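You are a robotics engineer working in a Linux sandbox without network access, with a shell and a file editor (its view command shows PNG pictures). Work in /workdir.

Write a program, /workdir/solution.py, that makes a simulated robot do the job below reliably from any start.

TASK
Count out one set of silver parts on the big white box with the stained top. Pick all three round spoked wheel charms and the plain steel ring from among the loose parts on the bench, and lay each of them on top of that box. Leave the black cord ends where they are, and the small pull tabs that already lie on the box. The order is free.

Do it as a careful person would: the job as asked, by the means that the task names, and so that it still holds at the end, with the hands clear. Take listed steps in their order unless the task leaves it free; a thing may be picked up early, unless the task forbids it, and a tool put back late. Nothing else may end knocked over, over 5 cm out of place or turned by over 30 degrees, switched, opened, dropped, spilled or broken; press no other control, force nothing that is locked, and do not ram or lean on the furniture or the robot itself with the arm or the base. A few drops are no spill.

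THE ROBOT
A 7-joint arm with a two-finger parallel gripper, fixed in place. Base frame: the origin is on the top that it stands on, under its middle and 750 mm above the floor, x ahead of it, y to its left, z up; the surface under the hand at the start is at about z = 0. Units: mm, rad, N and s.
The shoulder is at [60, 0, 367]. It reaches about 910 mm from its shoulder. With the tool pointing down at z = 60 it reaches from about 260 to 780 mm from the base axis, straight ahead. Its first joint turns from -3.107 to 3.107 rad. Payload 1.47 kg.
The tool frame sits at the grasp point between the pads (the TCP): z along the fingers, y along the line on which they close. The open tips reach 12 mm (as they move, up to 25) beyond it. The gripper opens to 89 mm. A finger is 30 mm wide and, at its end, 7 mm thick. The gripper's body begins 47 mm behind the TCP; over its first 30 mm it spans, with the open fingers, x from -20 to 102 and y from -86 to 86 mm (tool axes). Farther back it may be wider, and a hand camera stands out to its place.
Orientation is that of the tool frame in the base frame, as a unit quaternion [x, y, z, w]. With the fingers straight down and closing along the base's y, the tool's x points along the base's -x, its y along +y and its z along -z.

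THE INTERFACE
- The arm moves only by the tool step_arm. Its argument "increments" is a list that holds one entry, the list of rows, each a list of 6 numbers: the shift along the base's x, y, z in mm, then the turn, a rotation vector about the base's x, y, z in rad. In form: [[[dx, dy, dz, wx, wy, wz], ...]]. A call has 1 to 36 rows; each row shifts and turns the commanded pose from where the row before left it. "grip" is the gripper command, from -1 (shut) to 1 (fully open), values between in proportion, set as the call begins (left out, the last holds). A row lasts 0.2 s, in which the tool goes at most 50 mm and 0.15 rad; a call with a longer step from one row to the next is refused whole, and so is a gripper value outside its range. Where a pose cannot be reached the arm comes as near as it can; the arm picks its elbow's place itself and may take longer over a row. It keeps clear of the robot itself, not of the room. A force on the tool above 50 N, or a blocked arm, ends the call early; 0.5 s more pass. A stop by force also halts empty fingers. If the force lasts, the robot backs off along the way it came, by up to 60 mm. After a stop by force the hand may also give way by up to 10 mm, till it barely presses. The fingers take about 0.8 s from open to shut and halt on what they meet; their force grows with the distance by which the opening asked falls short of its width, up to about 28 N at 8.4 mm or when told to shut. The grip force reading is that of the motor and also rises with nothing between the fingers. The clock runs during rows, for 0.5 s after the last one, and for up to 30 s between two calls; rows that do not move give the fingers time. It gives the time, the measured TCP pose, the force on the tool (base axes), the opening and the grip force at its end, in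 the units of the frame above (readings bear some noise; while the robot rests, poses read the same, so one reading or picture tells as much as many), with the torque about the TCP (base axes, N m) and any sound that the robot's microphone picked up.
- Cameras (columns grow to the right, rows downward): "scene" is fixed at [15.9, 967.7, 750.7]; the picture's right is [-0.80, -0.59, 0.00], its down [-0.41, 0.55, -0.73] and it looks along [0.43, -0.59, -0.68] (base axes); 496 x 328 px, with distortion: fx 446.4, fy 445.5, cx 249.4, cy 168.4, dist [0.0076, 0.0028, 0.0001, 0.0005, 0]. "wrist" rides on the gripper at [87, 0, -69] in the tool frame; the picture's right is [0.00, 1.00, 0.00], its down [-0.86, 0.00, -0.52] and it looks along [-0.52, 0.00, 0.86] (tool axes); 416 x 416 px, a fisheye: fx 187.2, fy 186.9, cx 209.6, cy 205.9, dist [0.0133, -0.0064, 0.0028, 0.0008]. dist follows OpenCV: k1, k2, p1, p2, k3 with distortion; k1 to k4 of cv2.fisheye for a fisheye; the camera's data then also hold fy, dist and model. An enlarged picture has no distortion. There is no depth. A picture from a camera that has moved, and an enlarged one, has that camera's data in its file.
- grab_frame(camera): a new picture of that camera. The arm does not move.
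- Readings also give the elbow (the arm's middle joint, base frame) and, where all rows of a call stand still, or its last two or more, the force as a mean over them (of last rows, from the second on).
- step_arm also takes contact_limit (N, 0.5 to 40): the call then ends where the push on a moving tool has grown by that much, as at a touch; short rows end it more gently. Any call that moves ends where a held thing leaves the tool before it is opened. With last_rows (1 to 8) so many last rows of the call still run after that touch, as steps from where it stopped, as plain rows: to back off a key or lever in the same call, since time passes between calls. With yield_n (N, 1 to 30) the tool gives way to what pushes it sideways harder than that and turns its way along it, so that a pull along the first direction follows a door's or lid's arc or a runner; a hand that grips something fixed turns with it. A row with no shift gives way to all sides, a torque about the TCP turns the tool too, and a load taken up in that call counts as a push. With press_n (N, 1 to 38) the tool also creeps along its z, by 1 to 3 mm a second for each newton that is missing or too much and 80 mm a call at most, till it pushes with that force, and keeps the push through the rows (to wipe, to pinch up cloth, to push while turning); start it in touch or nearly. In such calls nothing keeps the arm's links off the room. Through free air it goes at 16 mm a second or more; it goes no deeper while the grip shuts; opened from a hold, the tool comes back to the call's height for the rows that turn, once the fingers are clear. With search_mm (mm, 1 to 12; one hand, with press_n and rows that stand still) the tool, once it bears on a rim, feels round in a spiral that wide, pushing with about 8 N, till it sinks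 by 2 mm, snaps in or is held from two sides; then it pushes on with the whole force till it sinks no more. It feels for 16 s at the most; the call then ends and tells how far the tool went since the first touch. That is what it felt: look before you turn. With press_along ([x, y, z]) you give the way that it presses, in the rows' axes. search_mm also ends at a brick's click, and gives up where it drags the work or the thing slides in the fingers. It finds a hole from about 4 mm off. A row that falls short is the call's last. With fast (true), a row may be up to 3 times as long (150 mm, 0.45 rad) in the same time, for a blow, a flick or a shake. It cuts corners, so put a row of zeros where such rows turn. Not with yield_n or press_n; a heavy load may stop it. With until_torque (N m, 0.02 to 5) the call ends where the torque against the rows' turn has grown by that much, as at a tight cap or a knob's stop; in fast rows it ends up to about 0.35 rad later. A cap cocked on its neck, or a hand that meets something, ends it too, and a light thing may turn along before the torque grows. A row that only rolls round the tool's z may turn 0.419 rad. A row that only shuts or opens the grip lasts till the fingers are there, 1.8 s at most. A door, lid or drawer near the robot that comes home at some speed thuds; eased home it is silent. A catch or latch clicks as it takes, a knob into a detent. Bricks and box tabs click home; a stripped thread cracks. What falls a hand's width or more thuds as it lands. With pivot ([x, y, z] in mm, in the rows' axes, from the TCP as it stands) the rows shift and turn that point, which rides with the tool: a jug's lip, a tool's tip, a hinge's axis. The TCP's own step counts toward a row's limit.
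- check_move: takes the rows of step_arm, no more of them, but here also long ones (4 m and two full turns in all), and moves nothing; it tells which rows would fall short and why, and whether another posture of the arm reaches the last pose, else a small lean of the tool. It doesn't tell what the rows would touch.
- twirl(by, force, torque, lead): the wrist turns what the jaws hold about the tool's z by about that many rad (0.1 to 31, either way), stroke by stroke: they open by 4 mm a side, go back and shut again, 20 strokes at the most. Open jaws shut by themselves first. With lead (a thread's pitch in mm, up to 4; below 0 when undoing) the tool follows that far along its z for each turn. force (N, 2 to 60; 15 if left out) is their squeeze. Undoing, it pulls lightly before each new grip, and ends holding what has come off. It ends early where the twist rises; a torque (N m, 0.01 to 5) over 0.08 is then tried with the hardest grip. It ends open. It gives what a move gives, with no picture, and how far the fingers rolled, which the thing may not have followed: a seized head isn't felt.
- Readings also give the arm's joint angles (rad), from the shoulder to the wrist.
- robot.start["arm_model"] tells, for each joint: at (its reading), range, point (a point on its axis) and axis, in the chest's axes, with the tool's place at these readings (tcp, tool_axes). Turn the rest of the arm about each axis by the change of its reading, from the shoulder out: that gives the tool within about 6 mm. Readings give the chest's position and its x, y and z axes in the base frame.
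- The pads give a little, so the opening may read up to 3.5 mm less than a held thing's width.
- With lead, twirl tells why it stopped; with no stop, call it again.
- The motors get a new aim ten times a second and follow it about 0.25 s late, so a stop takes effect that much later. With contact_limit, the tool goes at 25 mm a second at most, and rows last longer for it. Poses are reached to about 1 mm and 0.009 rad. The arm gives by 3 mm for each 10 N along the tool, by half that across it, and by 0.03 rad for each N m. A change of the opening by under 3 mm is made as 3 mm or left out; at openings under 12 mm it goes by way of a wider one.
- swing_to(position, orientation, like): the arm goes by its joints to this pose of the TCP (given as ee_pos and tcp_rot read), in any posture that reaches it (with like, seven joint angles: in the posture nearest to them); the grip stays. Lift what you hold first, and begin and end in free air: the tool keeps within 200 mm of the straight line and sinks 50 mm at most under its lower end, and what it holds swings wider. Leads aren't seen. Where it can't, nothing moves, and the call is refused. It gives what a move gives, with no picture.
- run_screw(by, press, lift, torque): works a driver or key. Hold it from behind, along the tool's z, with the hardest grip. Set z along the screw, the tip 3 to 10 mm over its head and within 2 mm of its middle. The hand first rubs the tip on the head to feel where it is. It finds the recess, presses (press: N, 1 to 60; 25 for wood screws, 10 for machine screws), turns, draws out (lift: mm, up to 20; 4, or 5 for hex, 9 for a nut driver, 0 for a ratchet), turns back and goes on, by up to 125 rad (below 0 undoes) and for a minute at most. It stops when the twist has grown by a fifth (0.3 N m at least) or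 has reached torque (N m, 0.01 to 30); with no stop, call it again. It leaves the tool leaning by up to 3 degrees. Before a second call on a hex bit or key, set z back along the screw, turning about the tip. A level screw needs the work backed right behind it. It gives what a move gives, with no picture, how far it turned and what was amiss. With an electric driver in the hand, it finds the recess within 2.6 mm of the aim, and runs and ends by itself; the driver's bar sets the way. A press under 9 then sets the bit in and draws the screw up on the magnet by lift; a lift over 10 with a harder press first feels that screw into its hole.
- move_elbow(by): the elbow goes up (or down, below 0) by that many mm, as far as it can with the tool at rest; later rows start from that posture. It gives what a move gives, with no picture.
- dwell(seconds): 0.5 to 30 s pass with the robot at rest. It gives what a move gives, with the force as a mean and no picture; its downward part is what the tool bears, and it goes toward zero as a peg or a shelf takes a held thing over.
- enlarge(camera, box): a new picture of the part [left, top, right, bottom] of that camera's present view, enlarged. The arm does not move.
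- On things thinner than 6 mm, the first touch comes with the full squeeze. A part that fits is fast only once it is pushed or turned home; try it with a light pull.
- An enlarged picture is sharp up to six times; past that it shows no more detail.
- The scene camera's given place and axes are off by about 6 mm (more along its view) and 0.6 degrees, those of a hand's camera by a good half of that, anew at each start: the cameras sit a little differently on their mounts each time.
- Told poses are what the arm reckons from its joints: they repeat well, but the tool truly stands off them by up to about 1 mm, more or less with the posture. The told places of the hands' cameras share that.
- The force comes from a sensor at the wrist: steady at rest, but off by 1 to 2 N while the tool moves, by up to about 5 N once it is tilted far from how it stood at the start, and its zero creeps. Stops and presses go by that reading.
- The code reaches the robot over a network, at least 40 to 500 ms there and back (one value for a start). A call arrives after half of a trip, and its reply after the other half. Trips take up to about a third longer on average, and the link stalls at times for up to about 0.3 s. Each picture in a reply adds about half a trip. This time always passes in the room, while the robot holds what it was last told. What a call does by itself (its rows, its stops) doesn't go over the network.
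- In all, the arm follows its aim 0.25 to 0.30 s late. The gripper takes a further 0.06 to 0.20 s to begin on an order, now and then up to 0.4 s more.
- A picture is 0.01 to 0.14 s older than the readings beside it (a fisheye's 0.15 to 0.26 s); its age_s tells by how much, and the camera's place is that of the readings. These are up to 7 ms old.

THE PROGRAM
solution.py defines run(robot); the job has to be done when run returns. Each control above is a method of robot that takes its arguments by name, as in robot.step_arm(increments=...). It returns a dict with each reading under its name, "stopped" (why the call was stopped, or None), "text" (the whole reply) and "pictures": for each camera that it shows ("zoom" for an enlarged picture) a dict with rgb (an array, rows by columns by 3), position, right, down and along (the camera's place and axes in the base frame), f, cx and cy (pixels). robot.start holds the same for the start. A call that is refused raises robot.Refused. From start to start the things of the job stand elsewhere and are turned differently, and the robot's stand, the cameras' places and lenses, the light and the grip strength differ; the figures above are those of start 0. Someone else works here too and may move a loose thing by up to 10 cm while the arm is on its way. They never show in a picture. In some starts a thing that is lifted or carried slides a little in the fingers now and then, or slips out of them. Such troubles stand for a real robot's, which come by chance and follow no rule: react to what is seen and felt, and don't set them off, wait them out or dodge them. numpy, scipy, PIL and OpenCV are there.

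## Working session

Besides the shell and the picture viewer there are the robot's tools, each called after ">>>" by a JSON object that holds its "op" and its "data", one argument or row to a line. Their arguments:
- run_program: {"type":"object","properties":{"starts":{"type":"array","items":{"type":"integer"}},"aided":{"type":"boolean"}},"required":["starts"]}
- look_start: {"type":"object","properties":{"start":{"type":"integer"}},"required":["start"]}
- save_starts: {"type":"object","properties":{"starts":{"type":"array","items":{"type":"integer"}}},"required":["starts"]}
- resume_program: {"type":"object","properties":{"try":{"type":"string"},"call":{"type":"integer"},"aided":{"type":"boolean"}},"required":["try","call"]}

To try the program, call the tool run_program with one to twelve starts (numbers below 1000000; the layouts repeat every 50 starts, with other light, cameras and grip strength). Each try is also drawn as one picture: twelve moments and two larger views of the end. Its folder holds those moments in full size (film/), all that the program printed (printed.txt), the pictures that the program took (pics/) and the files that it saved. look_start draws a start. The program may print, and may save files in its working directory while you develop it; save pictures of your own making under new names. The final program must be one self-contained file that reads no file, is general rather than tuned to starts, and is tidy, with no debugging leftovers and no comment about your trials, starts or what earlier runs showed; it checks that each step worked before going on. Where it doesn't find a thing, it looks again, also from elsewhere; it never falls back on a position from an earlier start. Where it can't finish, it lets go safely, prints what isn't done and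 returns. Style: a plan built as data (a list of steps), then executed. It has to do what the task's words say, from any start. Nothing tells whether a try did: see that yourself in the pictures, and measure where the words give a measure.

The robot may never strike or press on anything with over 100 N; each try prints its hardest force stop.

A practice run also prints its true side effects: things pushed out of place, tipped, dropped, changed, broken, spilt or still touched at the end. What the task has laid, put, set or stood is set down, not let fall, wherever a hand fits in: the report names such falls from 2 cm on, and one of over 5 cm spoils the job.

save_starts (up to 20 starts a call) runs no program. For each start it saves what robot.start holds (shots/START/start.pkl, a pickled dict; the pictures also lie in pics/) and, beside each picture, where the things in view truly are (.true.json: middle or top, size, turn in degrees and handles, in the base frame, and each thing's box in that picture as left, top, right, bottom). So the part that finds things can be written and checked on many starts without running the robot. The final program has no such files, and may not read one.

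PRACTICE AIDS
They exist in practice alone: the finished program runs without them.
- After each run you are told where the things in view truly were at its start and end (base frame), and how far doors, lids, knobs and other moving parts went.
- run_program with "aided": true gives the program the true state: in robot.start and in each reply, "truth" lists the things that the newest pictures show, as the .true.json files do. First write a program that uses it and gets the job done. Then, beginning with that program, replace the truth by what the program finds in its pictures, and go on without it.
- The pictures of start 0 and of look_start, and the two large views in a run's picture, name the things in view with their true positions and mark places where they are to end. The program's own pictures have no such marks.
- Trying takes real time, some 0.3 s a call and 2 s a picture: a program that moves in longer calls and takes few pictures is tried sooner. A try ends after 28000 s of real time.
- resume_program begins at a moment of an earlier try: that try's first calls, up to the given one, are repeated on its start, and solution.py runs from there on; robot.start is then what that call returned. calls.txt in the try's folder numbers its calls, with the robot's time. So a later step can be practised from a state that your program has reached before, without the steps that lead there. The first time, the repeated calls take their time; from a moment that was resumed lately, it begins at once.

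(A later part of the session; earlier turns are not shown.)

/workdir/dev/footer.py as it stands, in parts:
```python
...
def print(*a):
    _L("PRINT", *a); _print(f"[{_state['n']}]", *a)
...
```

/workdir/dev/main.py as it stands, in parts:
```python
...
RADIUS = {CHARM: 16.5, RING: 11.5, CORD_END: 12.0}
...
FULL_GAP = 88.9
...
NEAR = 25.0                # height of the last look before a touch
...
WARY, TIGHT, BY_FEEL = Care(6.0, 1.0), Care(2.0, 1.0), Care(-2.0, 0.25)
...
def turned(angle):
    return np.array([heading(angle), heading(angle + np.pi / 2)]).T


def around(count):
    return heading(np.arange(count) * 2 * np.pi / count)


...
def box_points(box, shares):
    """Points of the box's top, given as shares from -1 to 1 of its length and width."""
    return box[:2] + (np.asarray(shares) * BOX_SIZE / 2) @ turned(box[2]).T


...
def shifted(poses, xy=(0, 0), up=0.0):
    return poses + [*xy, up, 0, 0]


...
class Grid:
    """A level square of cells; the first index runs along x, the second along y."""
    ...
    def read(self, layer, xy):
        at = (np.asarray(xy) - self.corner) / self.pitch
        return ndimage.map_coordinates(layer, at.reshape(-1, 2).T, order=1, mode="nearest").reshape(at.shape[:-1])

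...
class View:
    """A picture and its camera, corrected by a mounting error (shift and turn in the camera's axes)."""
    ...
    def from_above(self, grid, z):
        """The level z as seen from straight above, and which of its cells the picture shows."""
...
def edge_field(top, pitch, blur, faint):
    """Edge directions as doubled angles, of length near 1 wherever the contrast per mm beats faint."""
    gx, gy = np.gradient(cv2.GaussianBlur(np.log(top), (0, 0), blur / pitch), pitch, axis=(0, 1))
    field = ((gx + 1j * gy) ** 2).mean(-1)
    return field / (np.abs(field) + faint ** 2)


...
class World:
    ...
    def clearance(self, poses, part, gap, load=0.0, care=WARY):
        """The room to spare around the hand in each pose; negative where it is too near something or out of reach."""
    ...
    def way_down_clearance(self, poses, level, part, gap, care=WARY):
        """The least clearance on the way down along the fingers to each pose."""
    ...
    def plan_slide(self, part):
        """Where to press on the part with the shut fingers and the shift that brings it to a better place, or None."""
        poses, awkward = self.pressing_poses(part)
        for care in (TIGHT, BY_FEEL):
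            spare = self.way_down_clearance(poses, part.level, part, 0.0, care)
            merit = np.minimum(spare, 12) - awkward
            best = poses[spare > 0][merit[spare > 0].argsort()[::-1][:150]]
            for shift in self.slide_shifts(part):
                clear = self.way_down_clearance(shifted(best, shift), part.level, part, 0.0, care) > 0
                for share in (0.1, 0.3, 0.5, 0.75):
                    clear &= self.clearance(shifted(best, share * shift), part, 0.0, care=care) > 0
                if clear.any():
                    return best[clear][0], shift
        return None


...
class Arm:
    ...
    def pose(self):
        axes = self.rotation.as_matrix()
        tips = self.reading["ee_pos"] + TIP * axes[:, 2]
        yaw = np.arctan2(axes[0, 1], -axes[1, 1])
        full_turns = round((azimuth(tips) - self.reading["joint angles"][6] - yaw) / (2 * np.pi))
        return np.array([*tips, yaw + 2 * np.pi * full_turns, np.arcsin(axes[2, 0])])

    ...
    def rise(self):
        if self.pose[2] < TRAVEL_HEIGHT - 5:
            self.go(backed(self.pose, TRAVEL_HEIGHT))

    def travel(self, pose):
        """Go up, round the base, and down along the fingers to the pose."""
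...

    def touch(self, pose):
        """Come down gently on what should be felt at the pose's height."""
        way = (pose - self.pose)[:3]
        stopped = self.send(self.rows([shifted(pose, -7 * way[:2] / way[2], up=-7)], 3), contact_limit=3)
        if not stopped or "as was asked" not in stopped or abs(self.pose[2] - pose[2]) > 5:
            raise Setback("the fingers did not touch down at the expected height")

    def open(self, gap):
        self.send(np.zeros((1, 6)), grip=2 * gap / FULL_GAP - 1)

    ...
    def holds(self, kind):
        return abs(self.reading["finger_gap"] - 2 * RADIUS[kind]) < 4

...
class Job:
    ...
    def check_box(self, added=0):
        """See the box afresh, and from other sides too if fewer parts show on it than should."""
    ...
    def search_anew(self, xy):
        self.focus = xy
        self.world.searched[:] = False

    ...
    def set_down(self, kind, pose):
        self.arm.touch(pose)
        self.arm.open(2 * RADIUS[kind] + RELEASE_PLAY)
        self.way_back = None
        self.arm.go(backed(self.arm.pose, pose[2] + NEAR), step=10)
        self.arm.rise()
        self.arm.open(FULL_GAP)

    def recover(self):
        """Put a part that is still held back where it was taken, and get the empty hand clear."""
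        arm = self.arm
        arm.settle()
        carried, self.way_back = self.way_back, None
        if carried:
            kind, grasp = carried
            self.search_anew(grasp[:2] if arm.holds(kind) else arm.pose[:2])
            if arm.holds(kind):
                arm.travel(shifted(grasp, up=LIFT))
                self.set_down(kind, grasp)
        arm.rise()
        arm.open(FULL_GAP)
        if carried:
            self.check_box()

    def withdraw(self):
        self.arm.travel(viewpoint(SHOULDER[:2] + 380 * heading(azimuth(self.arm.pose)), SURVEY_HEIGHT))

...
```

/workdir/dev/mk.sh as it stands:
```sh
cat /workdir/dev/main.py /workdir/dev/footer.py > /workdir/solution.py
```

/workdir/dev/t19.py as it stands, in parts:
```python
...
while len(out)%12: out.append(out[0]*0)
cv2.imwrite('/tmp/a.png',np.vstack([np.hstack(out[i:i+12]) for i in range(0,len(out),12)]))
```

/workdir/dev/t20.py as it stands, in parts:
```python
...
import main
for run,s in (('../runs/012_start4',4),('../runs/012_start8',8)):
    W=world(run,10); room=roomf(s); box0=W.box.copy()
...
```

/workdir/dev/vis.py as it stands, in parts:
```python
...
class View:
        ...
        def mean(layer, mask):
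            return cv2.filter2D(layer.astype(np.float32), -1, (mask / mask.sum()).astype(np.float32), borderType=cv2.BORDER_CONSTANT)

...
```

```bash
cd /workdir/dev; python3 - <<'E'
s=open('main.py').read()
def rep(a,b,n=1):
    global s
    assert s.count(a)==1,(a,s.count(a))
    s=s.replace(a,b)
rep('''        for care in (TIGHT, BY_FEEL):
            spare = self.way_down_clearance(poses, part.level, part, 0.0, care)
            merit = np.minimum(spare, 12) - awkward
            best = poses[spare > 0][merit[spare > 0].argsort()[::-1][:150]]
''','''        poses = poses[(awkward - np.minimum(self.clearance(poses, part, 0.0, care=TIGHT), 12)).argsort()]
        for care in (TIGHT, BY_FEEL):
            best = poses[self.way_down_clearance(poses, part.level, part, 0.0, care) > 0][:150]
''')
open('main.py','w').write(s)
E
python3 t20.py | grep -E "535, 568|533|510"; sh mk.sh; cat >> ../solution.py <<'E'
_mp = make_plan
make_plan = lambda job: _mp(job)[:4]
E
```

```text
st (535, 568) 0 [-10.  60.] inset 4.5 cl -1.7 [-97. -26.] 0.6
st (533, 535) 0 [25. 60.] inset 4.5 cl -11.9 [-77. -21.] 0.6
st (510, 390) 0 [177. -36.] inset 4.5 cl -8.4 [-77.  21.] 0.6
st (535, 568) 0 [-11.  60.] inset 4.5 cl -11.5 [-69.  40.] 0.6
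st (533, 535) 0 [-24.  60.] inset 4.5 cl -14.2 [-116.   31.] 0.6
st (510, 390) 0 [-48.  60.] inset 4.5 cl -1.2 [-57.  57.] 0.6
```

>>> {"op": "resume_program", "data": {
  "try": "012_start11",
  "call": 72,
  "aided": true
}}

```text
start 11: the program ran to its end; ended at 381 s after 142 calls; force stops 0; side effects: none; picture: runs/018_start11/film.png
truly, at the start (base frame, mm): wheel charm middle [361.0, 264.0, 2.0], turned 151.0 degrees; white counting box top top [671.0, 652.0, 90.0], turned -93.0 degrees; wheel charm middle [343.0, 330.0, 2.0], turned 127.0 degrees; wheel charm middle [441.0, 501.0, 2.0], turned -30.0 degrees; steel ring middle [314.0, 424.0, 2.0], turned 158.0 degrees; small glue bottle middle [590.0, 113.0, 9.0], turned -109.0 degrees; zip pull tab middle [609.0, 276.0, 16.0], turned -115.0 degrees; long zip puller middle [560.0, 342.0, 17.0], turned 2.0 degrees; blue tissue pack middle [714.0, 120.0, 23.0]; zip pull tab middle [593.0, 331.0, 16.0], turned 10.0 degrees; zip pull tab middle [643.0, 283.0, 15.0], turned 39.0 degrees; teardrop zip puller middle [611.0, 314.0, 12.0], turned 80.0 degrees; zip pull tab middle [630.0, 312.0, 10.0], turned -1.0 degrees; zip pull tab middle [574.0, 365.0, 16.0], turned -25.0 degrees; long zip puller middle [604.0, 348.0, 18.0], turned 25.0 degrees
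truly, at the end (base frame, mm): wheel charm middle [361.0, 264.0, 2.0], turned 151.0 degrees; white counting box top top [672.0, 652.0, 90.0], turned -93.0 degrees; wheel charm middle [343.0, 330.0, 2.0], turned 127.0 degrees; wheel charm middle [441.0, 501.0, 2.0], turned -30.0 degrees; steel ring middle [583.0, 580.0, 92.0], turned 176.0 degrees; zip pull tab middle [642.0, 532.0, 91.0], turned -20.0 degrees; zip pull tab middle [701.0, 558.0, 91.0], turned 61.0 degrees; zip pull tab middle [705.0, 583.0, 91.0], turned -165.0 degrees; white counting box middle [672.0, 652.0, 45.0], turned -93.0 degrees; zip pull tab middle [573.0, 441.0, 14.0], turned 142.0 degrees; zip pull tab middle [620.0, 448.0, 16.0], turned 130.0 degrees; zip pull tab middle [601.0, 438.0, 14.0], turned -124.0 degrees; zip pull tab middle [662.0, 444.0, 15.0], turned 3.0 degrees; zip pull tab middle [588.0, 401.0, 16.0], turned 170.0 degrees; zip pull tab middle [580.0, 411.0, 9.0], turned -170.0 degrees; zip pull tab middle [633.0, 401.0, 13.0], turned 174.0 degrees
[90] lay steel ring 1 of 1 on the box: stopped in row 4: the held thing left the tool; the commanded pose is now the measured one
[142] steel ring: 1 of 1 on the box
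[142] wheel charm: 0 of 3 on the box - the job is not done
calls 142 clock 380.7 slides 3
```

```bash
cd /workdir; grep -E "SLIDE|send|bench|PRINT" $(ls -d runs/*_start11 | tail -1)/log.txt | sed 's/wh([^ ]* *[^ ]*\]//g' | cut -c1-170 | sed -n 6,40p
```

```text
[47 t=186.8] bench [532.49 565.42] 105 st(535,568)s0.74e[-0.9 -0.8]   co(270,398)  co(379,528)
[47 t=186.8] SLIDE (array([537.94, 567.63,  16.99,  -0.05,   1.05]), array([-100.,    0.]))
[51 t=206.3] send 37 {'contact_limit': 4} -> [533.14 567.52  24.36  -0.05   1.05] gap 0.0 F [0.0, -0.4, 0.6] 
[52 t=208.1] send 6 {'contact_limit': 3} -> [539.21 567.46  15.11  -0.05   1.04] gap 0.0 F [-0.1, 0.0, 0.4] stopped in row 6: the force on the tool changed by as much a
[53 t=213.3] send 23 {'press_n': 3, 'press_along': [0, 0, -1]} -> [438.59 567.98  13.16  -0.05   1.05] gap 0.0 F [1.4, -0.4, 3.5] 
[60 t=223.1] bench [484.94 567.78] 120  co(382,529) st(511,570)s0.76e[-1.7 -0.8]   co(270,398)
[64 t=228.1] bench [510.65 569.76] 105  st(510,569)s0.77e[-1.2 -0.4] co(382,529)   co(270,398)
[64 t=228.1] SLIDE (array([519.73, 568.01,   9.13,  -0.15,   0.35]), array([-80.,   0.]))
[67 t=245.7] send 36 {'contact_limit': 4} -> [515.58 567.06  14.63  -0.14   0.35] gap 0.0 F [0.3, -0.1, 0.4] 
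[68 t=247.6] send 6 {'contact_limit': 3} -> [522.57 567.95   6.03  -0.14   0.35] gap 0.0 F [0.3, -0.1, 0.3] stopped in row 6: the force on the tool changed by as much a
[69 t=252.1] send 19 {'press_n': 3, 'press_along': [0, 0, -1]} -> [442.28 568.5    5.53  -0.14   0.35] gap 0.0 F [1.0, -0.5, 2.9] 
[76 t=260.6] bench [470.23 569.4 ] 120  co(382,529) st(433,570)s0.79e[-1.8 -0.4]   co(270,398)
[80 t=266.3] bench [432.78 570.38] 105  co(382,530) st(433,571)s0.80e[-2.  -0.7]   co(270,398)
[83 t=279.4] send 31 {'contact_limit': 4} -> [433.27 570.57  24.9    0.83   0.  ] gap 37.2 F [0.0, 0.4, -0.1] 
[86 t=282.0] send 3 {'contact_limit': 4} -> [432.86 569.49  12.     0.83   0.  ] gap 37.2 F [0.0, 0.3, 0.1] 
[87 t=283.9] send 7 {'contact_limit': 3} -> [432.78 569.64   0.4    0.83   0.  ] gap 37.2 F [0.0, -0.3, 0.8] stopped in row 6: the force on the tool changed by as much a
[89 t=287.4] send 5 {'press_n': 4, 'grip': -1} -> [433.28 570.74   1.3    0.84   0.  ] gap 22.9 F [0.1, -0.4, 4.7] 
[90 t=288.7] send 10 {} -> [474.17 649.56  18.71   0.84   0.34] gap 0.0 F [0.2, 0.3, -0.1] stopped in row 4: the held thing left the tool; the commande
[90 t=288.7] PRINT lay steel ring 1 of 1 on the box: stopped in row 4: the held thing left the tool; the commanded pose is now the measured one
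[102 t=304.9] bench [452. 624.] 145  co(382,530) st(447,598)s0.71e[-1.3 -0.8]   co(270,398)
[106 t=310.5] bench [447.33 597.78] 105  co(382,529) st(448,597)s0.75e[-1.6 -0.3]   co(270,398)
[106 t=310.5] SLIDE (array([448.3 , 611.77,   7.88,   1.53,   0.26]), array([-20.  , -34.64]))
[109 t=326.8] send 35 {'contact_limit': 4} -> [449.52 610.96  16.1    1.52   0.26] gap 0.0 F [0.1, 0.3, -0.1] 
[110 t=328.7] send 6 {'contact_limit': 3} -> [447.88 611.95   5.9    1.52   0.26] gap 0.0 F [0.0, 0.5, 0.4] stopped in row 6: the force on the tool changed by as much a
[111 t=331.6] send 11 {'press_n': 3, 'press_along': [0, 0, -1]} -> [428.34 578.09   4.91   1.52   0.26] gap 0.0 F [1.0, 1.9, 4.0] 
[118 t=340.5] bench [437.65 579.97] 120  co(382,530) st(428,565)s0.77e[-1.7 -0.6]   co(270,398)
[122 t=345.8] bench [427.73 564.64] 105  co(382,530) st(428,565)s0.79e[-2.1 -0.8]   co(270,398)
[125 t=359.1] send 32 {'contact_limit': 4} -> [428.97 565.28  23.4    0.83   0.  ] gap 36.8 F [0.4, 0.1, 0.1] 
[128 t=361.7] send 3 {'contact_limit': 4} -> [428.44 563.91  11.6    0.83  -0.  ] gap 36.8 F [0.4, 0.2, 0.2] 
[129 t=363.5] send 7 {'contact_limit': 3} -> [427.2  564.87   0.8    0.83  -0.01] gap 36.8 F [0.8, 0.2, 0.2] stopped in row 6: the force on the tool changed by as much a
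[131 t=366.8] send 5 {'press_n': 4, 'grip': -1} -> [427.88 565.14   1.5    0.84   0.  ] gap 22.9 F [0.3, 0.3, 3.1] 
[133 t=372.2] send 8 {'contact_limit': 3} -> [584.01 580.99  95.3    0.84   0.26] gap 22.9 F [0.3, 0.3, 0.2] stopped in row 7: the force on the tool changed by as much a
[142 t=380.7] PRINT steel ring: 1 of 1 on the box
[142 t=380.7] PRINT wheel charm: 0 of 3 on the box - the job is not done
```

```bash
cd /workdir/dev; python3 - <<'E'
s=open('main.py').read()
def rep(a,b,n=1):
    global s
    assert s.count(a)==1,(a,s.count(a))
    s=s.replace(a,b)
def between(t,a,b): i=t.index(a); return t[i:t.index(b,i)]
rep('''    def touch(self, pose):
        """Come down gently on what should be felt at the pose's height."""''','''    def touch(self, pose, early=5.0):
        """Come down gently on what should be felt at the pose's height, or at most that much above it."""''')
rep("abs(self.pose[2] - pose[2]) > 5:","not -5 < self.pose[2] - pose[2] < early:")
rep('''        self.arm.touch(pose)
''','''        self.arm.touch(pose, early=RADIUS[kind])  # a part that has turned in the fingers touches sooner
''')
rep(between(s,'        carried, self.way_back = self.way_back, None','    def withdraw'),'''        was_carrying = self.way_back is not None
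        if was_carrying:
            kind, grasp = self.way_back
            self.search_anew(grasp[:2] if arm.holds(kind) else arm.pose[:2])
            if arm.holds(kind):
                arm.travel(shifted(grasp, up=NEAR))
                self.set_down(kind, grasp)
            self.way_back = None
        arm.rise()
        arm.open(FULL_GAP)
        if was_carrying:
            self.check_box()

''')
open('main.py','w').write(s)
E
python3 -m pyflakes main.py 2>/dev/null; awk 'length>120' main.py | wc -l; sh mk.sh
```

```text
5
```

>>> {"op": "run_program", "data": {
  "starts": [0,3,5,6,7,9,10,12],
  "aided": true
}}

```text
start 0: the program ran to its end; ended at 298 s after 142 calls; force stops 0; side effects: none; picture: runs/019_start0/film.png
truly, at the start (base frame, mm): wheel charm middle [360.0, 240.0, 2.0], turned -52.0 degrees; white counting box top top [671.0, 651.0, 90.0], turned -93.0 degrees; wheel charm middle [305.0, 581.0, 2.0], turned 147.0 degrees; wheel charm middle [416.0, 304.0, 2.0], turned -37.0 degrees; steel ring middle [348.0, 578.0, 2.0], turned 59.0 degrees; zip pull tab middle [585.0, 266.0, 14.0], turned 9.0 degrees; long zip puller middle [560.0, 341.0, 17.0], turned 2.0 degrees; zip pull tab middle [609.0, 276.0, 16.0], turned -115.0 degrees; zip pull tab middle [618.0, 285.0, 15.0], turned 164.0 degrees; zip pull tab middle [574.0, 365.0, 16.0], turned -25.0 degrees; teardrop zip puller middle [611.0, 314.0, 12.0], turned 80.0 degrees; long zip puller middle [604.0, 348.0, 18.0], turned 25.0 degrees; zip pull tab middle [643.0, 283.0, 15.0], turned 39.0 degrees; zip pull tab middle [630.0, 312.0, 10.0], turned -1.0 degrees; zip pull tab middle [628.0, 334.0, 15.0], turned -33.0 degrees; small glue bottle middle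 [590.0, 113.0, 9.0], turned -109.0 degrees
truly, at the end (base frame, mm): wheel charm middle [648.0, 609.0, 92.0], turned -53.0 degrees; white counting box top top [671.0, 651.0, 90.0], turned -93.0 degrees; wheel charm middle [582.0, 608.0, 92.0], turned 160.0 degrees; wheel charm middle [636.0, 568.0, 92.0], turned -99.0 degrees; steel ring middle [580.0, 568.0, 92.0], turned 102.0 degrees; cord end middle [270.0, 400.0, 5.0], turned -50.0 degrees; long zip puller middle [560.0, 341.0, 17.0], turned 2.0 degrees; cord end middle [569.0, 287.0, 9.0], turned 36.0 degrees; cord end middle [575.0, 261.0, 9.0], turned -50.0 degrees; cord end middle [570.0, 317.0, 9.0], turned -89.0 degrees; cord end middle [574.0, 303.0, 9.0], turned 24.0 degrees; zip pull tab middle [585.0, 266.0, 14.0], turned 9.0 degrees; cord end middle [579.0, 279.0, 9.0], turned 44.0 degrees; zip pull tab middle [582.0, 317.0, 15.0], turned -137.0 degrees; zip pull tab middle [556.0, 382.0, 11.0], turned -162.0 degrees; cord end middle [566.0, 354.0, 9.0], turned -4.0 degrees
[85] lay wheel charm 1 of 3 on the box: stopped in row 12: the held thing left the tool; the commanded pose is now the measured one
[142] steel ring: 1 of 1 on the box
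[142] wheel charm: 3 of 3 on the box
calls 142 clock 298.1 slides 0

start 3: the program ran to its end; ended at 140 s after 60 calls; force stops 0; side effects: none; picture: runs/019_start3/film.png
truly, at the start (base frame, mm): wheel charm middle [339.0, 480.0, 2.0], turned 46.0 degrees; white counting box top top [671.0, 651.0, 90.0], turned -93.0 degrees; wheel charm middle [366.0, 639.0, 2.0], turned 74.0 degrees; wheel charm middle [431.0, 249.0, 2.0], turned -27.0 degrees; steel ring middle [450.0, 382.0, 2.0], turned -78.0 degrees; cord end middle [270.0, 400.0, 5.0], turned -50.0 degrees; cord end middle [380.0, 530.0, 5.0], turned -90.0 degrees
truly, at the end (base frame, mm): wheel charm middle [339.0, 480.0, 2.0], turned 46.0 degrees; white counting box top top [671.0, 651.0, 90.0], turned -93.0 degrees; wheel charm middle [366.0, 639.0, 2.0], turned 74.0 degrees; wheel charm middle [431.0, 249.0, 2.0], turned -27.0 degrees; steel ring middle [450.0, 382.0, 2.0], turned -78.0 degrees; zip pull tab middle [641.0, 532.0, 91.0], turned -20.0 degrees; zip pull tab middle [700.0, 557.0, 91.0], turned 61.0 degrees; zip pull tab middle [704.0, 583.0, 91.0], turned -165.0 degrees; zip pull tab middle [620.0, 448.0, 16.0], turned 130.0 degrees; zip pull tab middle [635.0, 444.0, 16.0], turned -112.0 degrees; zip pull tab middle [573.0, 441.0, 14.0], turned 142.0 degrees; zip pull tab middle [602.0, 438.0, 14.0], turned -124.0 degrees; cord end middle [589.0, 463.0, 9.0], turned 45.0 degrees; white counting box middle [671.0, 651.0, 45.0], turned -93.0 degrees; cord end middle [564.0, 467.0, 9.0], turned 7.0 degrees; cord end middle [611.0, 455.0, 9.0], turned 76.0 degrees
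[28] find the stained box: the box is not to be seen
[58] find the stained box: the box is not to be seen
[60] Not done: find the stained box
[60] steel ring: 0 of 1 on the box - the job is not done
[60] wheel charm: 0 of 3 on the box - the job is not done
calls 60 clock 140.0 slides 0

start 5: the program ran to its end; ended at 493 s after 243 calls; force stops 0; side effects: none; picture: runs/019_start5/film.png
truly, at the start (base frame, mm): wheel charm middle [360.0, 439.0, 2.0], turned 39.0 degrees; white counting box top top [723.0, 340.0, 90.0], turned -138.0 degrees; wheel charm middle [559.0, 504.0, 2.0], turned 96.0 degrees; wheel charm middle [230.0, 347.0, 2.0], turned -7.0 degrees; steel ring middle [313.0, 404.0, 2.0], turned 169.0 degrees; zip pull tab middle [452.0, 206.0, 16.0], turned -70.0 degrees; zip pull tab middle [451.0, 230.0, 11.0], turned 153.0 degrees; long zip puller middle [425.0, 199.0, 17.0], turned -43.0 degrees; cord end middle [452.0, 246.0, 9.0], turned 32.0 degrees; cord end middle [430.0, 235.0, 9.0], turned 39.0 degrees; cord end middle [464.0, 262.0, 9.0], turned -20.0 degrees; teardrop zip puller middle [463.0, 207.0, 14.0], turned 167.0 degrees; zip pull tab middle [488.0, 222.0, 16.0], turned 125.0 degrees; zip pull tab middle [414.0, 199.0, 14.0], turned 19.0 degrees; cord end middle [434.0, 221.0, 9.0], turned 27.0 degrees; cord end middle [472.0, 236.0, 9.0], turned -30.0 degrees
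truly, at the end (base frame, mm): wheel charm middle [580.0, 325.0, 92.0], turned 37.0 degrees; white counting box top top [723.0, 340.0, 90.0], turned -138.0 degrees; wheel charm middle [651.0, 388.0, 92.0], turned 97.0 degrees; wheel charm middle [662.0, 335.0, 92.0], turned -114.0 degrees; steel ring middle [608.0, 355.0, 92.0], turned 117.0 degrees; open parts carton middle [526.0, 135.0, 72.0], turned -135.0 degrees; long zip puller middle [425.0, 199.0, 17.0], turned -43.0 degrees; zip pull tab middle [423.0, 166.0, 15.0], turned 178.0 degrees; zip pull tab middle [441.0, 168.0, 16.0], turned -35.0 degrees; zip pull tab middle [414.0, 199.0, 14.0], turned 19.0 degrees; zip pull tab middle [414.0, 118.0, 16.0], turned -160.0 degrees; zip pull tab middle [389.0, 128.0, 14.0], turned -36.0 degrees; long zip puller middle [461.0, 173.0, 18.0], turned -20.0 degrees; zip pull tab middle [441.0, 155.0, 13.0], turned -17.0 degrees; zip pull tab middle [452.0, 206.0, 16.0], turned -70.0 degrees; cord end middle [397.0, 186.0, 9.0], turned -34.0 degrees
[53] lay steel ring 1 of 1 on the box: stopped in row 10: the held thing left the tool; the commanded pose is now the measured one
[159] lay wheel charm 3 of 3 on the box: stopped in row 16: the held thing left the tool; the commanded pose is now the measured one
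[202] lay wheel charm 3 of 3 on the box: stopped in row 17: the held thing left the tool; the commanded pose is now the measured one
[243] steel ring: 1 of 1 on the box
[243] wheel charm: 3 of 3 on the box
calls 243 clock 493.1 slides 1

start 6: the program ran to its end; ended at 251 s after 140 calls; force stops 0; side effects: none; picture: runs/019_start6/film.png
truly, at the start (base frame, mm): wheel charm middle [420.0, 511.0, 2.0], turned 11.0 degrees; white counting box top top [671.0, 651.0, 90.0], turned -93.0 degrees; wheel charm middle [412.0, 247.0, 2.0], turned -168.0 degrees; wheel charm middle [323.0, 367.0, 2.0], turned -32.0 degrees; steel ring middle [302.0, 608.0, 2.0], turned 96.0 degrees; zip pull tab middle [585.0, 266.0, 14.0], turned 9.0 degrees; zip pull tab middle [582.0, 317.0, 15.0], turned -137.0 degrees; zip pull tab middle [609.0, 276.0, 16.0], turned -115.0 degrees; long zip puller middle [560.0, 341.0, 17.0], turned 2.0 degrees; zip pull tab middle [593.0, 331.0, 16.0], turned 10.0 degrees; zip pull tab middle [574.0, 365.0, 16.0], turned -25.0 degrees; small glue bottle middle [590.0, 113.0, 9.0], turned -109.0 degrees; long zip puller middle [604.0, 348.0, 18.0], turned 25.0 degrees; zip pull tab middle [628.0, 334.0, 15.0], turned -33.0 degrees; long zip puller middle [608.0, 363.0, 14.0], turned -62.0 degrees; open parts carton middle [677.0, 367.0, 72.0], turned -90.0 degrees
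truly, at the end (base frame, mm): wheel charm middle [590.0, 618.0, 92.0], turned -59.0 degrees; white counting box top top [671.0, 651.0, 90.0], turned -93.0 degrees; wheel charm middle [655.0, 609.0, 92.0], turned 178.0 degrees; wheel charm middle [644.0, 569.0, 92.0], turned -33.0 degrees; steel ring middle [584.0, 581.0, 92.0], turned 94.0 degrees; cord end middle [270.0, 400.0, 5.0], turned -50.0 degrees; long zip puller middle [560.0, 341.0, 17.0], turned 2.0 degrees; cord end middle [569.0, 287.0, 9.0], turned 36.0 degrees; cord end middle [575.0, 261.0, 9.0], turned -50.0 degrees; cord end middle [570.0, 317.0, 9.0], turned -89.0 degrees; cord end middle [574.0, 303.0, 9.0], turned 24.0 degrees; zip pull tab middle [585.0, 266.0, 14.0], turned 9.0 degrees; cord end middle [579.0, 279.0, 9.0], turned 44.0 degrees; zip pull tab middle [582.0, 317.0, 15.0], turned -137.0 degrees; cord end middle [566.0, 354.0, 9.0], turned -4.0 degrees; zip pull tab middle [556.0, 382.0, 11.0], turned -162.0 degrees
[140] steel ring: 1 of 1 on the box
[140] wheel charm: 3 of 3 on the box
calls 140 clock 251.4 slides 0

start 7: the program ran to its end; ended at 224 s after 132 calls; force stops 0; side effects: none; picture: runs/019_start7/film.png
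truly, at the start (base frame, mm): wheel charm middle [397.0, 272.0, 2.0], turned 107.0 degrees; white counting box top top [671.0, 651.0, 90.0], turned -93.0 degrees; wheel charm middle [304.0, 545.0, 2.0], turned 26.0 degrees; wheel charm middle [407.0, 356.0, 2.0], turned 51.0 degrees; steel ring middle [441.0, 577.0, 2.0], turned 16.0 degrees; small glue bottle middle [590.0, 113.0, 9.0], turned -109.0 degrees; blue tissue pack middle [714.0, 120.0, 23.0]; zip pull tab middle [585.0, 266.0, 14.0], turned 9.0 degrees; zip pull tab middle [609.0, 276.0, 16.0], turned -115.0 degrees; teardrop zip puller middle [611.0, 314.0, 12.0], turned 80.0 degrees; long zip puller middle [560.0, 341.0, 17.0], turned 2.0 degrees; zip pull tab middle [593.0, 331.0, 16.0], turned 10.0 degrees; zip pull tab middle [684.0, 273.0, 14.0], turned -130.0 degrees; zip pull tab middle [630.0, 312.0, 10.0], turned -1.0 degrees; zip pull tab middle [628.0, 334.0, 15.0], turned -33.0 degrees; long zip puller middle [604.0, 348.0, 18.0], turned 25.0 degrees
truly, at the end (base frame, mm): wheel charm middle [645.0, 608.0, 92.0], turned 109.0 degrees; white counting box top top [671.0, 651.0, 90.0], turned -93.0 degrees; wheel charm middle [587.0, 601.0, 92.0], turned 25.0 degrees; wheel charm middle [630.0, 567.0, 92.0], turned 49.0 degrees; steel ring middle [582.0, 564.0, 92.0], turned 17.0 degrees; cord end middle [270.0, 400.0, 5.0], turned -50.0 degrees; long zip puller middle [560.0, 341.0, 17.0], turned 2.0 degrees; cord end middle [569.0, 287.0, 9.0], turned 36.0 degrees; cord end middle [575.0, 261.0, 9.0], turned -50.0 degrees; cord end middle [570.0, 317.0, 9.0], turned -89.0 degrees; cord end middle [574.0, 303.0, 9.0], turned 24.0 degrees; zip pull tab middle [585.0, 266.0, 14.0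], turned 9.0 degrees; cord end middle [579.0, 279.0, 9.0], turned 44.0 degrees; zip pull tab middle [582.0, 317.0, 15.0], turned -137.0 degrees; zip pull tab middle [556.0, 382.0, 11.0], turned -162.0 degrees; cord end middle [566.0, 354.0, 9.0], turned -4.0 degrees
[132] steel ring: 1 of 1 on the box
[132] wheel charm: 3 of 3 on the box
calls 132 clock 224.4 slides 0

start 9: the program ran to its end; ended at 403 s after 190 calls; force stops 0; side effects: none; picture: runs/019_start9/film.png
truly, at the start (base frame, mm): wheel charm middle [445.0, 545.0, 2.0], turned -92.0 degrees; white counting box top top [671.0, 651.0, 90.0], turned -93.0 degrees; wheel charm middle [394.0, 241.0, 2.0], turned -80.0 degrees; wheel charm middle [418.0, 318.0, 2.0], turned -133.0 degrees; steel ring middle [329.0, 286.0, 2.0], turned 88.0 degrees; cord end middle [270.0, 400.0, 5.0], turned -50.0 degrees; cord end middle [380.0, 530.0, 5.0], turned -90.0 degrees; long zip puller middle [560.0, 341.0, 17.0], turned 2.0 degrees; zip pull tab middle [582.0, 317.0, 15.0], turned -137.0 degrees; teardrop zip puller middle [581.0, 374.0, 14.0], turned -148.0 degrees
truly, at the end (base frame, mm): wheel charm middle [583.0, 600.0, 92.0], turned -153.0 degrees; white counting box top top [671.0, 651.0, 90.0], turned -93.0 degrees; wheel charm middle [644.0, 622.0, 92.0], turned -80.0 degrees; wheel charm middle [585.0, 639.0, 92.0], turned -148.0 degrees; steel ring middle [576.0, 563.0, 92.0], turned 88.0 degrees; cord end middle [270.0, 400.0, 5.0], turned -50.0 degrees; long zip puller middle [560.0, 341.0, 17.0], turned 2.0 degrees; cord end middle [569.0, 287.0, 9.0], turned 36.0 degrees; cord end middle [550.0, 363.0, 9.0], turned 72.0 degrees; cord end middle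 [575.0, 261.0, 9.0], turned -50.0 degrees; cord end middle [570.0, 317.0, 9.0], turned -89.0 degrees; cord end middle [574.0, 303.0, 9.0], turned 24.0 degrees; zip pull tab middle [585.0, 266.0, 14.0], turned 9.0 degrees; cord end middle [579.0, 279.0, 9.0], turned 44.0 degrees; zip pull tab middle [582.0, 317.0, 15.0], turned -137.0 degrees; cord end middle [545.0, 393.0, 9.0], turned 77.0 degrees
[190] steel ring: 1 of 1 on the box
[190] wheel charm: 3 of 3 on the box
calls 190 clock 402.8 slides 0

start 10: the program ran to its end; ended at 347 s after 183 calls; force stops 0; side effects: none; picture: runs/019_start10/film.png
truly, at the start (base frame, mm): wheel charm middle [315.0, 262.0, 2.0], turned -3.0 degrees; white counting box top top [671.0, 651.0, 90.0], turned -93.0 degrees; wheel charm middle [315.0, 560.0, 2.0], turned -114.0 degrees; wheel charm middle [434.0, 270.0, 2.0], turned 153.0 degrees; steel ring middle [432.0, 555.0, 2.0], turned -99.0 degrees; cord end middle [270.0, 400.0, 5.0], turned -50.0 degrees; cord end middle [380.0, 530.0, 5.0], turned -90.0 degrees; zip pull tab middle [593.0, 331.0, 16.0], turned 10.0 degrees
truly, at the end (base frame, mm): wheel charm middle [587.0, 641.0, 92.0], turned 15.0 degrees; white counting box top top [671.0, 651.0, 90.0], turned -93.0 degrees; wheel charm middle [584.0, 600.0, 92.0], turned -113.0 degrees; wheel charm middle [629.0, 569.0, 92.0], turned 75.0 degrees; steel ring middle [576.0, 566.0, 92.0], turned -100.0 degrees; cord end middle [270.0, 400.0, 5.0], turned -50.0 degrees; long zip puller middle [560.0, 341.0, 17.0], turned 2.0 degrees; cord end middle [570.0, 317.0, 9.0], turned -89.0 degrees; zip pull tab middle [556.0, 382.0, 11.0], turned -162.0 degrees; cord end middle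 [574.0, 303.0, 9.0], turned 24.0 degrees; cord end middle [566.0, 354.0, 9.0], turned -4.0 degrees; zip pull tab middle [582.0, 317.0, 15.0], turned -137.0 degrees; cord end middle [579.0, 279.0, 9.0], turned 44.0 degrees; zip pull tab middle [585.0, 266.0, 14.0], turned 9.0 degrees; zip pull tab middle [574.0, 365.0, 16.0], turned -25.0 degrees; cord end middle [380.0, 530.0, 5.0], turned -90.0 degrees
[129] lay wheel charm 3 of 3 on the box: stopped in row 14: the held thing left the tool; the commanded pose is now the measured one
[183] steel ring: 1 of 1 on the box
[183] wheel charm: 3 of 3 on the box
calls 183 clock 346.4 slides 1

start 12: the program ran to its end; ended at 268 s after 148 calls; force stops 0; side effects: none; picture: runs/019_start12/film.png
truly, at the start (base frame, mm): wheel charm middle [368.0, 431.0, 2.0], turned -86.0 degrees; white counting box top top [723.0, 340.0, 90.0], turned -138.0 degrees; wheel charm middle [314.0, 262.0, 2.0], turned 120.0 degrees; wheel charm middle [345.0, 379.0, 2.0], turned 67.0 degrees; steel ring middle [441.0, 549.0, 2.0], turned -43.0 degrees; cord end middle [262.0, 446.0, 5.0], turned -95.0 degrees; cord end middle [384.0, 179.0, 9.0], turned -16.0 degrees; cord end middle [397.0, 186.0, 9.0], turned -34.0 degrees; cord end middle [385.0, 166.0, 9.0], turned 7.0 degrees; cord end middle [430.0, 235.0, 9.0], turned 39.0 degrees; long zip puller middle [425.0, 199.0, 17.0], turned -43.0 degrees; cord end middle [434.0, 221.0, 9.0], turned 27.0 degrees; cord end middle [393.0, 154.0, 9.0], turned -9.0 degrees; zip pull tab middle [451.0, 230.0, 11.0], turned 153.0 degrees; zip pull tab middle [423.0, 166.0, 15.0], turned 178.0 degrees; cord end middle [395.0, 142.0, 9.0], turned -1.0 degrees
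truly, at the end (base frame, mm): wheel charm middle [590.0, 322.0, 92.0], turned -85.0 degrees; white counting box top top [723.0, 340.0, 90.0], turned -138.0 degrees; wheel charm middle [699.0, 319.0, 92.0], turned -1.0 degrees; wheel charm middle [640.0, 371.0, 92.0], turned 69.0 degrees; steel ring middle [609.0, 353.0, 92.0], turned -43.0 degrees; open parts carton middle [526.0, 135.0, 72.0], turned -135.0 degrees; zip pull tab middle [414.0, 118.0, 16.0], turned -160.0 degrees; zip pull tab middle [423.0, 166.0, 15.0], turned 178.0 degrees; zip pull tab middle [441.0, 168.0, 16.0], turned -35.0 degrees; zip pull tab middle [426.0, 118.0, 15.0], turned 119.0 degrees; zip pull tab middle [389.0, 128.0, 14.0], turned -36.0 degrees; long zip puller middle [425.0, 199.0, 17.0], turned -43.0 degrees; long zip puller middle [461.0, 173.0, 18.0], turned -20.0 degrees; zip pull tab middle [441.0, 155.0, 13.0], turned -17.0 degrees; teardrop zip puller middle [442.0, 144.0, 12.0], turned 35.0 degrees; zip pull tab middle [414.0, 199.0, 14.0], turned 19.0 degrees
[148] steel ring: 1 of 1 on the box
[148] wheel charm: 3 of 3 on the box
calls 148 clock 267.8 slides 1
```

```bash
cd /workdir; cut -c1-160 runs/019_start3/log.txt | head; ls runs/019_start3/pics/*.png | head -12; grep -E "box \[|bench|FAIL" runs/019_start9/log.txt | sed 's/e\[[^]]*\]//g' | cut -c1-190
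```

```text
[4 t=10.2] BOX FIT FAILED [670.   652.     1.52]
[8 t=17.9] BOX FIT FAILED [670.   664.     1.52]
[14 t=32.5] BOX FIT FAILED [670.   652.     1.52]
[18 t=40.3] BOX FIT FAILED [670.   664.     1.52]
[24 t=58.2] BOX FIT FAILED [670.   652.     1.52]
[28 t=66.2] BOX FIT FAILED [670.   664.     1.52]
[28 t=66.2] PRINT find the stained box: the box is not to be seen
[34 t=76.5] BOX FIT FAILED [670.   652.     1.52]
[38 t=85.4] BOX FIT FAILED [670.   664.     1.52]
[44 t=100.4] BOX FIT FAILED [670.   652.     1.52]
runs/019_start3/pics/000_scene.png
runs/019_start3/pics/000_wrist.png
runs/019_start3/pics/001_scene.png
runs/019_start3/pics/005_zoom.png
runs/019_start3/pics/006_wrist.png
runs/019_start3/pics/010_zoom.png
runs/019_start3/pics/014_scene.png
runs/019_start3/pics/018_zoom.png
runs/019_start3/pics/019_wrist.png
runs/019_start3/pics/023_zoom.png
runs/019_start3/pics/027_scene.png
runs/019_start3/pics/031_zoom.png
[4 t=10.2] BOX FIT FAILED [676.   658.     1.52]
[8 t=18.2] BOX FIT FAILED [664.   652.     1.52]
[16 t=33.4] box [661.15 650.02   1.52] [-9.85 -0.98]  tabs 470
[20 t=42.4] bench [268. 652.] 145 
[24 t=49.1] bench [448. 620.] 145 wh(439,548)s0.78 co(376,533)
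[28 t=54.9] bench [432. 468.] 145 wh(440,545)s0.78 co(376,530)
[32 t=61.6] bench [212. 424.] 145 co(264,401) wh(440,545)s0.78 co(376,530)
[36 t=68.7] bench [432. 256.] 145 wh(413,315)s0.86 wh(389,239)s0.78 st(326,284)s0.79 co(264,401) wh(440,545)s0.78 co(376,530)
[51 t=105.2] BOX FIT FAILED [661.15 650.02   1.52]
[55 t=113.0] BOX FIT FAILED [676.   658.     1.52]
[61 t=121.9] box [666.68 647.79   1.52] [-4.32 -3.21]  tabs 462
[65 t=132.6] bench [326.05 284.21] 105 wh(417,318)s0.81 wh(393,242)s0.78 st(330,287)s0.74 co(264,401) wh(440,545)s0.78 co(376,530)
[83 t=175.4] BOX FIT FAILED [666.68 647.79   1.52]
[87 t=183.3] BOX FIT FAILED [676.   658.     1.52]
[93 t=191.5] box [666.47 647.8    1.52] [-4.53 -3.2 ] st(577,564)s0.77 tabs 455
[97 t=200.7] bench [439.54 545.01] 105 wh(445,546)s0.83 co(383,532) wh(417,318)s0.81 wh(393,242)s0.78 co(264,401)
[115 t=242.9] BOX FIT FAILED [666.47 647.8    1.52]
[119 t=250.8] BOX FIT FAILED [676.   658.     1.52]
[125 t=258.9] box [666.64 647.99   1.52] [-4.36 -3.01] wh(584,601)s0.84 st(577,564)s0.75 tabs 449
[129 t=268.2] bench [416.91 318.11] 105 wh(419,319)s0.80 wh(395,243)s0.76 co(383,532) co(264,401)
[147 t=311.8] BOX FIT FAILED [666.64 647.99   1.52]
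[151 t=320.1] BOX FIT FAILED [676.   658.     1.52]
[157 t=327.7] box [666.63 647.54   1.52] [-4.37 -3.46] wh(584,600)s0.84 wh(586,639)s0.81 st(577,564)s0.76 tabs 448
[161 t=337.9] bench [394.69 242.85] 105 wh(395,242)s0.86 co(383,532) co(264,401)
[179 t=379.0] BOX FIT FAILED [666.63 647.54   1.52]
[183 t=386.5] BOX FIT FAILED [676.   658.     1.52]
[189 t=394.2] box [666.59 647.99   1.52] [-4.41 -3.01] wh(584,601)s0.84 wh(644,622)s0.83 wh(586,639)s0.81 st(577,564)s0.78 tabs 436
```

View /workdir/runs/019_start3/film.png

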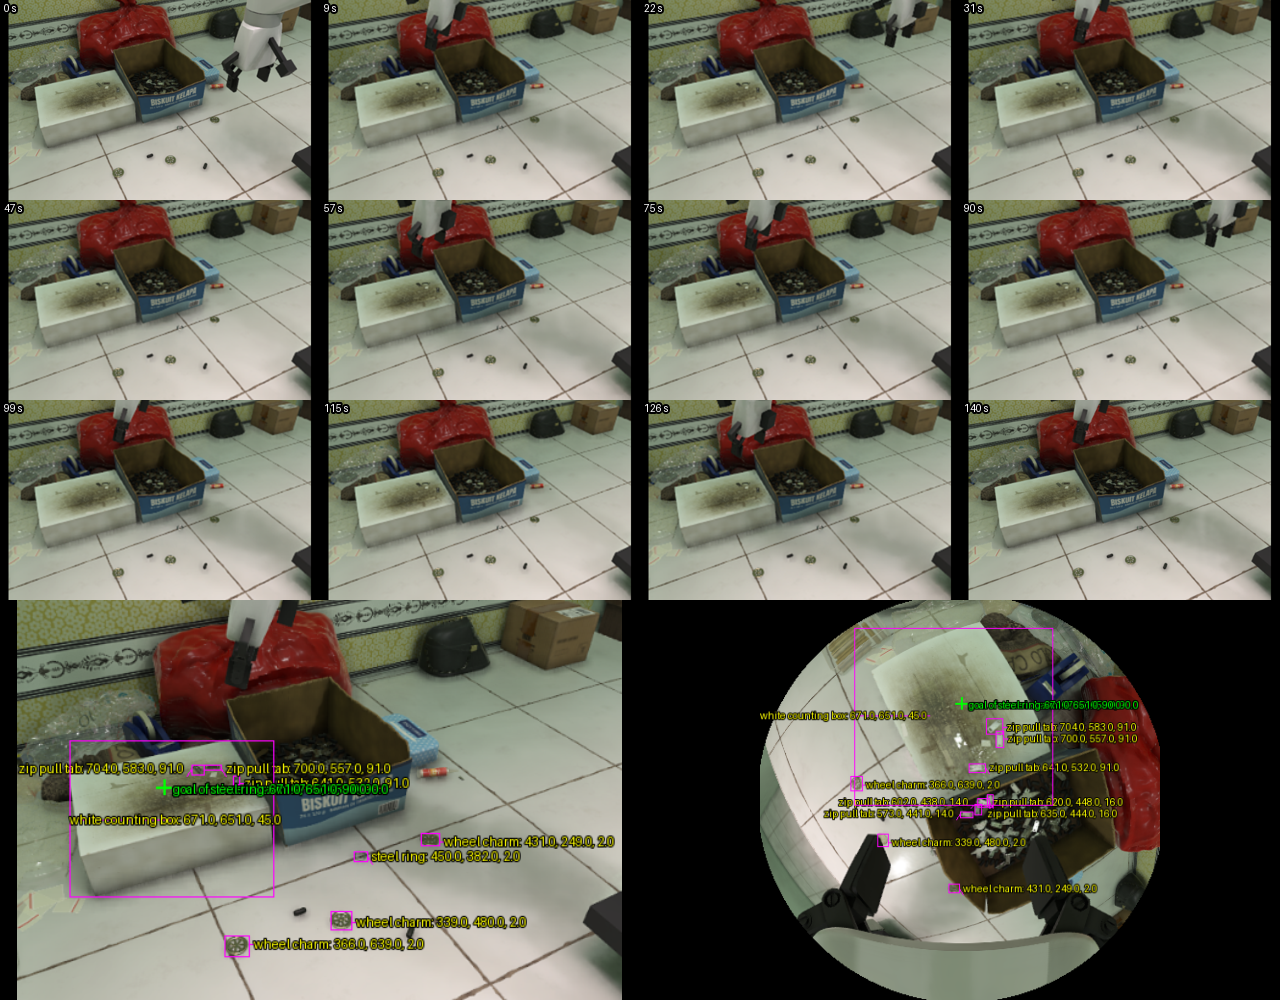

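```bash
cd /workdir/dev; cat > t21.py <<'E'
from main import *; from ds import *
import main
np.set_printoptions(precision=2,suppress=True,linewidth=150)
out=[]
for f in ['019_start3/pics/005_zoom.png','019_start3/pics/010_zoom.png','019_start3/pics/018_zoom.png','019_start9/pics/005_zoom.png','019_start9/pics/010_zoom.png','019_start7/pics/005_zoom.png']:
    v=View(pic('../runs/'+f),np.zeros(6),True); box=np.array([671,651,np.radians(87)])
    g=Grid(box[:2],210,1.0); top,seen=v.from_above(g,90.)
    field=edge_field(top,1.0,1.2,0.02)*seen
    normals=around(4); outline = normals[:, None] + np.linspace(-0.92, 0.92, 60)[:, None] * normals[:, None, ::-1]
    across=np.exp(2j*box[2])*(normals@[1,1j])[:,None]**2
    S=np.array([(g.read(field,box_points(box,outline)+d*(normals@turned(box[2]).T)[:,None])*across.conj()).real.mean(1) for d in np.arange(-20,21)])
    print(f,v.place.round(),'offset',S.argmax(0)-20,'support',S.max(0))
    im=(top*(0.4+0.6*seen[...,None])).clip(0,255).astype(np.uint8)[:,:,::-1].copy()
    for p in (box_points(box,outline).reshape(-1,2)-g.corner).round().astype(int): im[p[0],p[1]]=(0,0,255)
    out.append(im)
cv2.imwrite('/tmp/a.png',np.vstack([np.hstack(out[:3]),np.hstack(out[3:])]))
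E
python3 t21.py; grep mount ../runs/019_start*/log.txt | cut -c1-150; grep -c FAILED ../runs/019_start*/log.txt
```

```text
019_start3/pics/005_zoom.png [604. 583. 415.] offset [12  5 -2  1] support [0.85 0.66 0.98 0.98]
019_start3/pics/010_zoom.png [579. 611. 415.] offset [12  2 -1  3] support [0.87 0.73 0.98 0.97]
019_start3/pics/018_zoom.png [630. 565. 415.] offset [13  6 -3 -1] support [0.87 0.57 0.99 0.98]
019_start9/pics/005_zoom.png [613. 590. 415.] offset [  0   3  -5 -10] support [0.84 0.65 0.98 0.99]
019_start9/pics/010_zoom.png [582. 608. 414.] offset [ 1  2 -7 -9] support [0.86 0.68 0.98 0.99]
019_start7/pics/005_zoom.png [597. 582. 415.] offset [-4  0  4 -3] support [0.85 0.6  0.99 0.99]
../runs/019_start0/log.txt:[42 t=80.2] mount [ 1.62 -1.03 -0.25] [0.07 0.1  0.02] 0.23 4
../runs/019_start10/log.txt:[38 t=63.2] mount [-0.63 -2.22 -0.51] [ 0.15 -0.04 -0.01] 0.1 4
../runs/019_start12/log.txt:[30 t=49.7] mount [-2.42 -0.86 -0.17] [ 0.06 -0.15 -0.04] 0.26 4
../runs/019_start5/log.txt:[30 t=57.2] mount [ 0.54 -0.39 -0.12] [0.03 0.03 0.01] 0.29 4
../runs/019_start6/log.txt:[38 t=59.0] mount [2.45 2.78 0.71] [-0.19  0.16  0.04] 0.11 4
../runs/019_start7/log.txt:[30 t=52.0] mount [-1.51 -1.77 -0.42] [ 0.12 -0.1  -0.02] 0.2 4
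../runs/019_start9/log.txt:[48 t=98.1] mount [ 4.15 -0.73 -0.1 ] [0.05 0.26 0.06] 0.2 4
../runs/019_start0/log.txt:0
../runs/019_start10/log.txt:0
../runs/019_start12/log.txt:0
../runs/019_start3/log.txt:12
../runs/019_start5/log.txt:4
../runs/019_start6/log.txt:0
../runs/019_start7/log.txt:0
../runs/019_start9/log.txt:12
```

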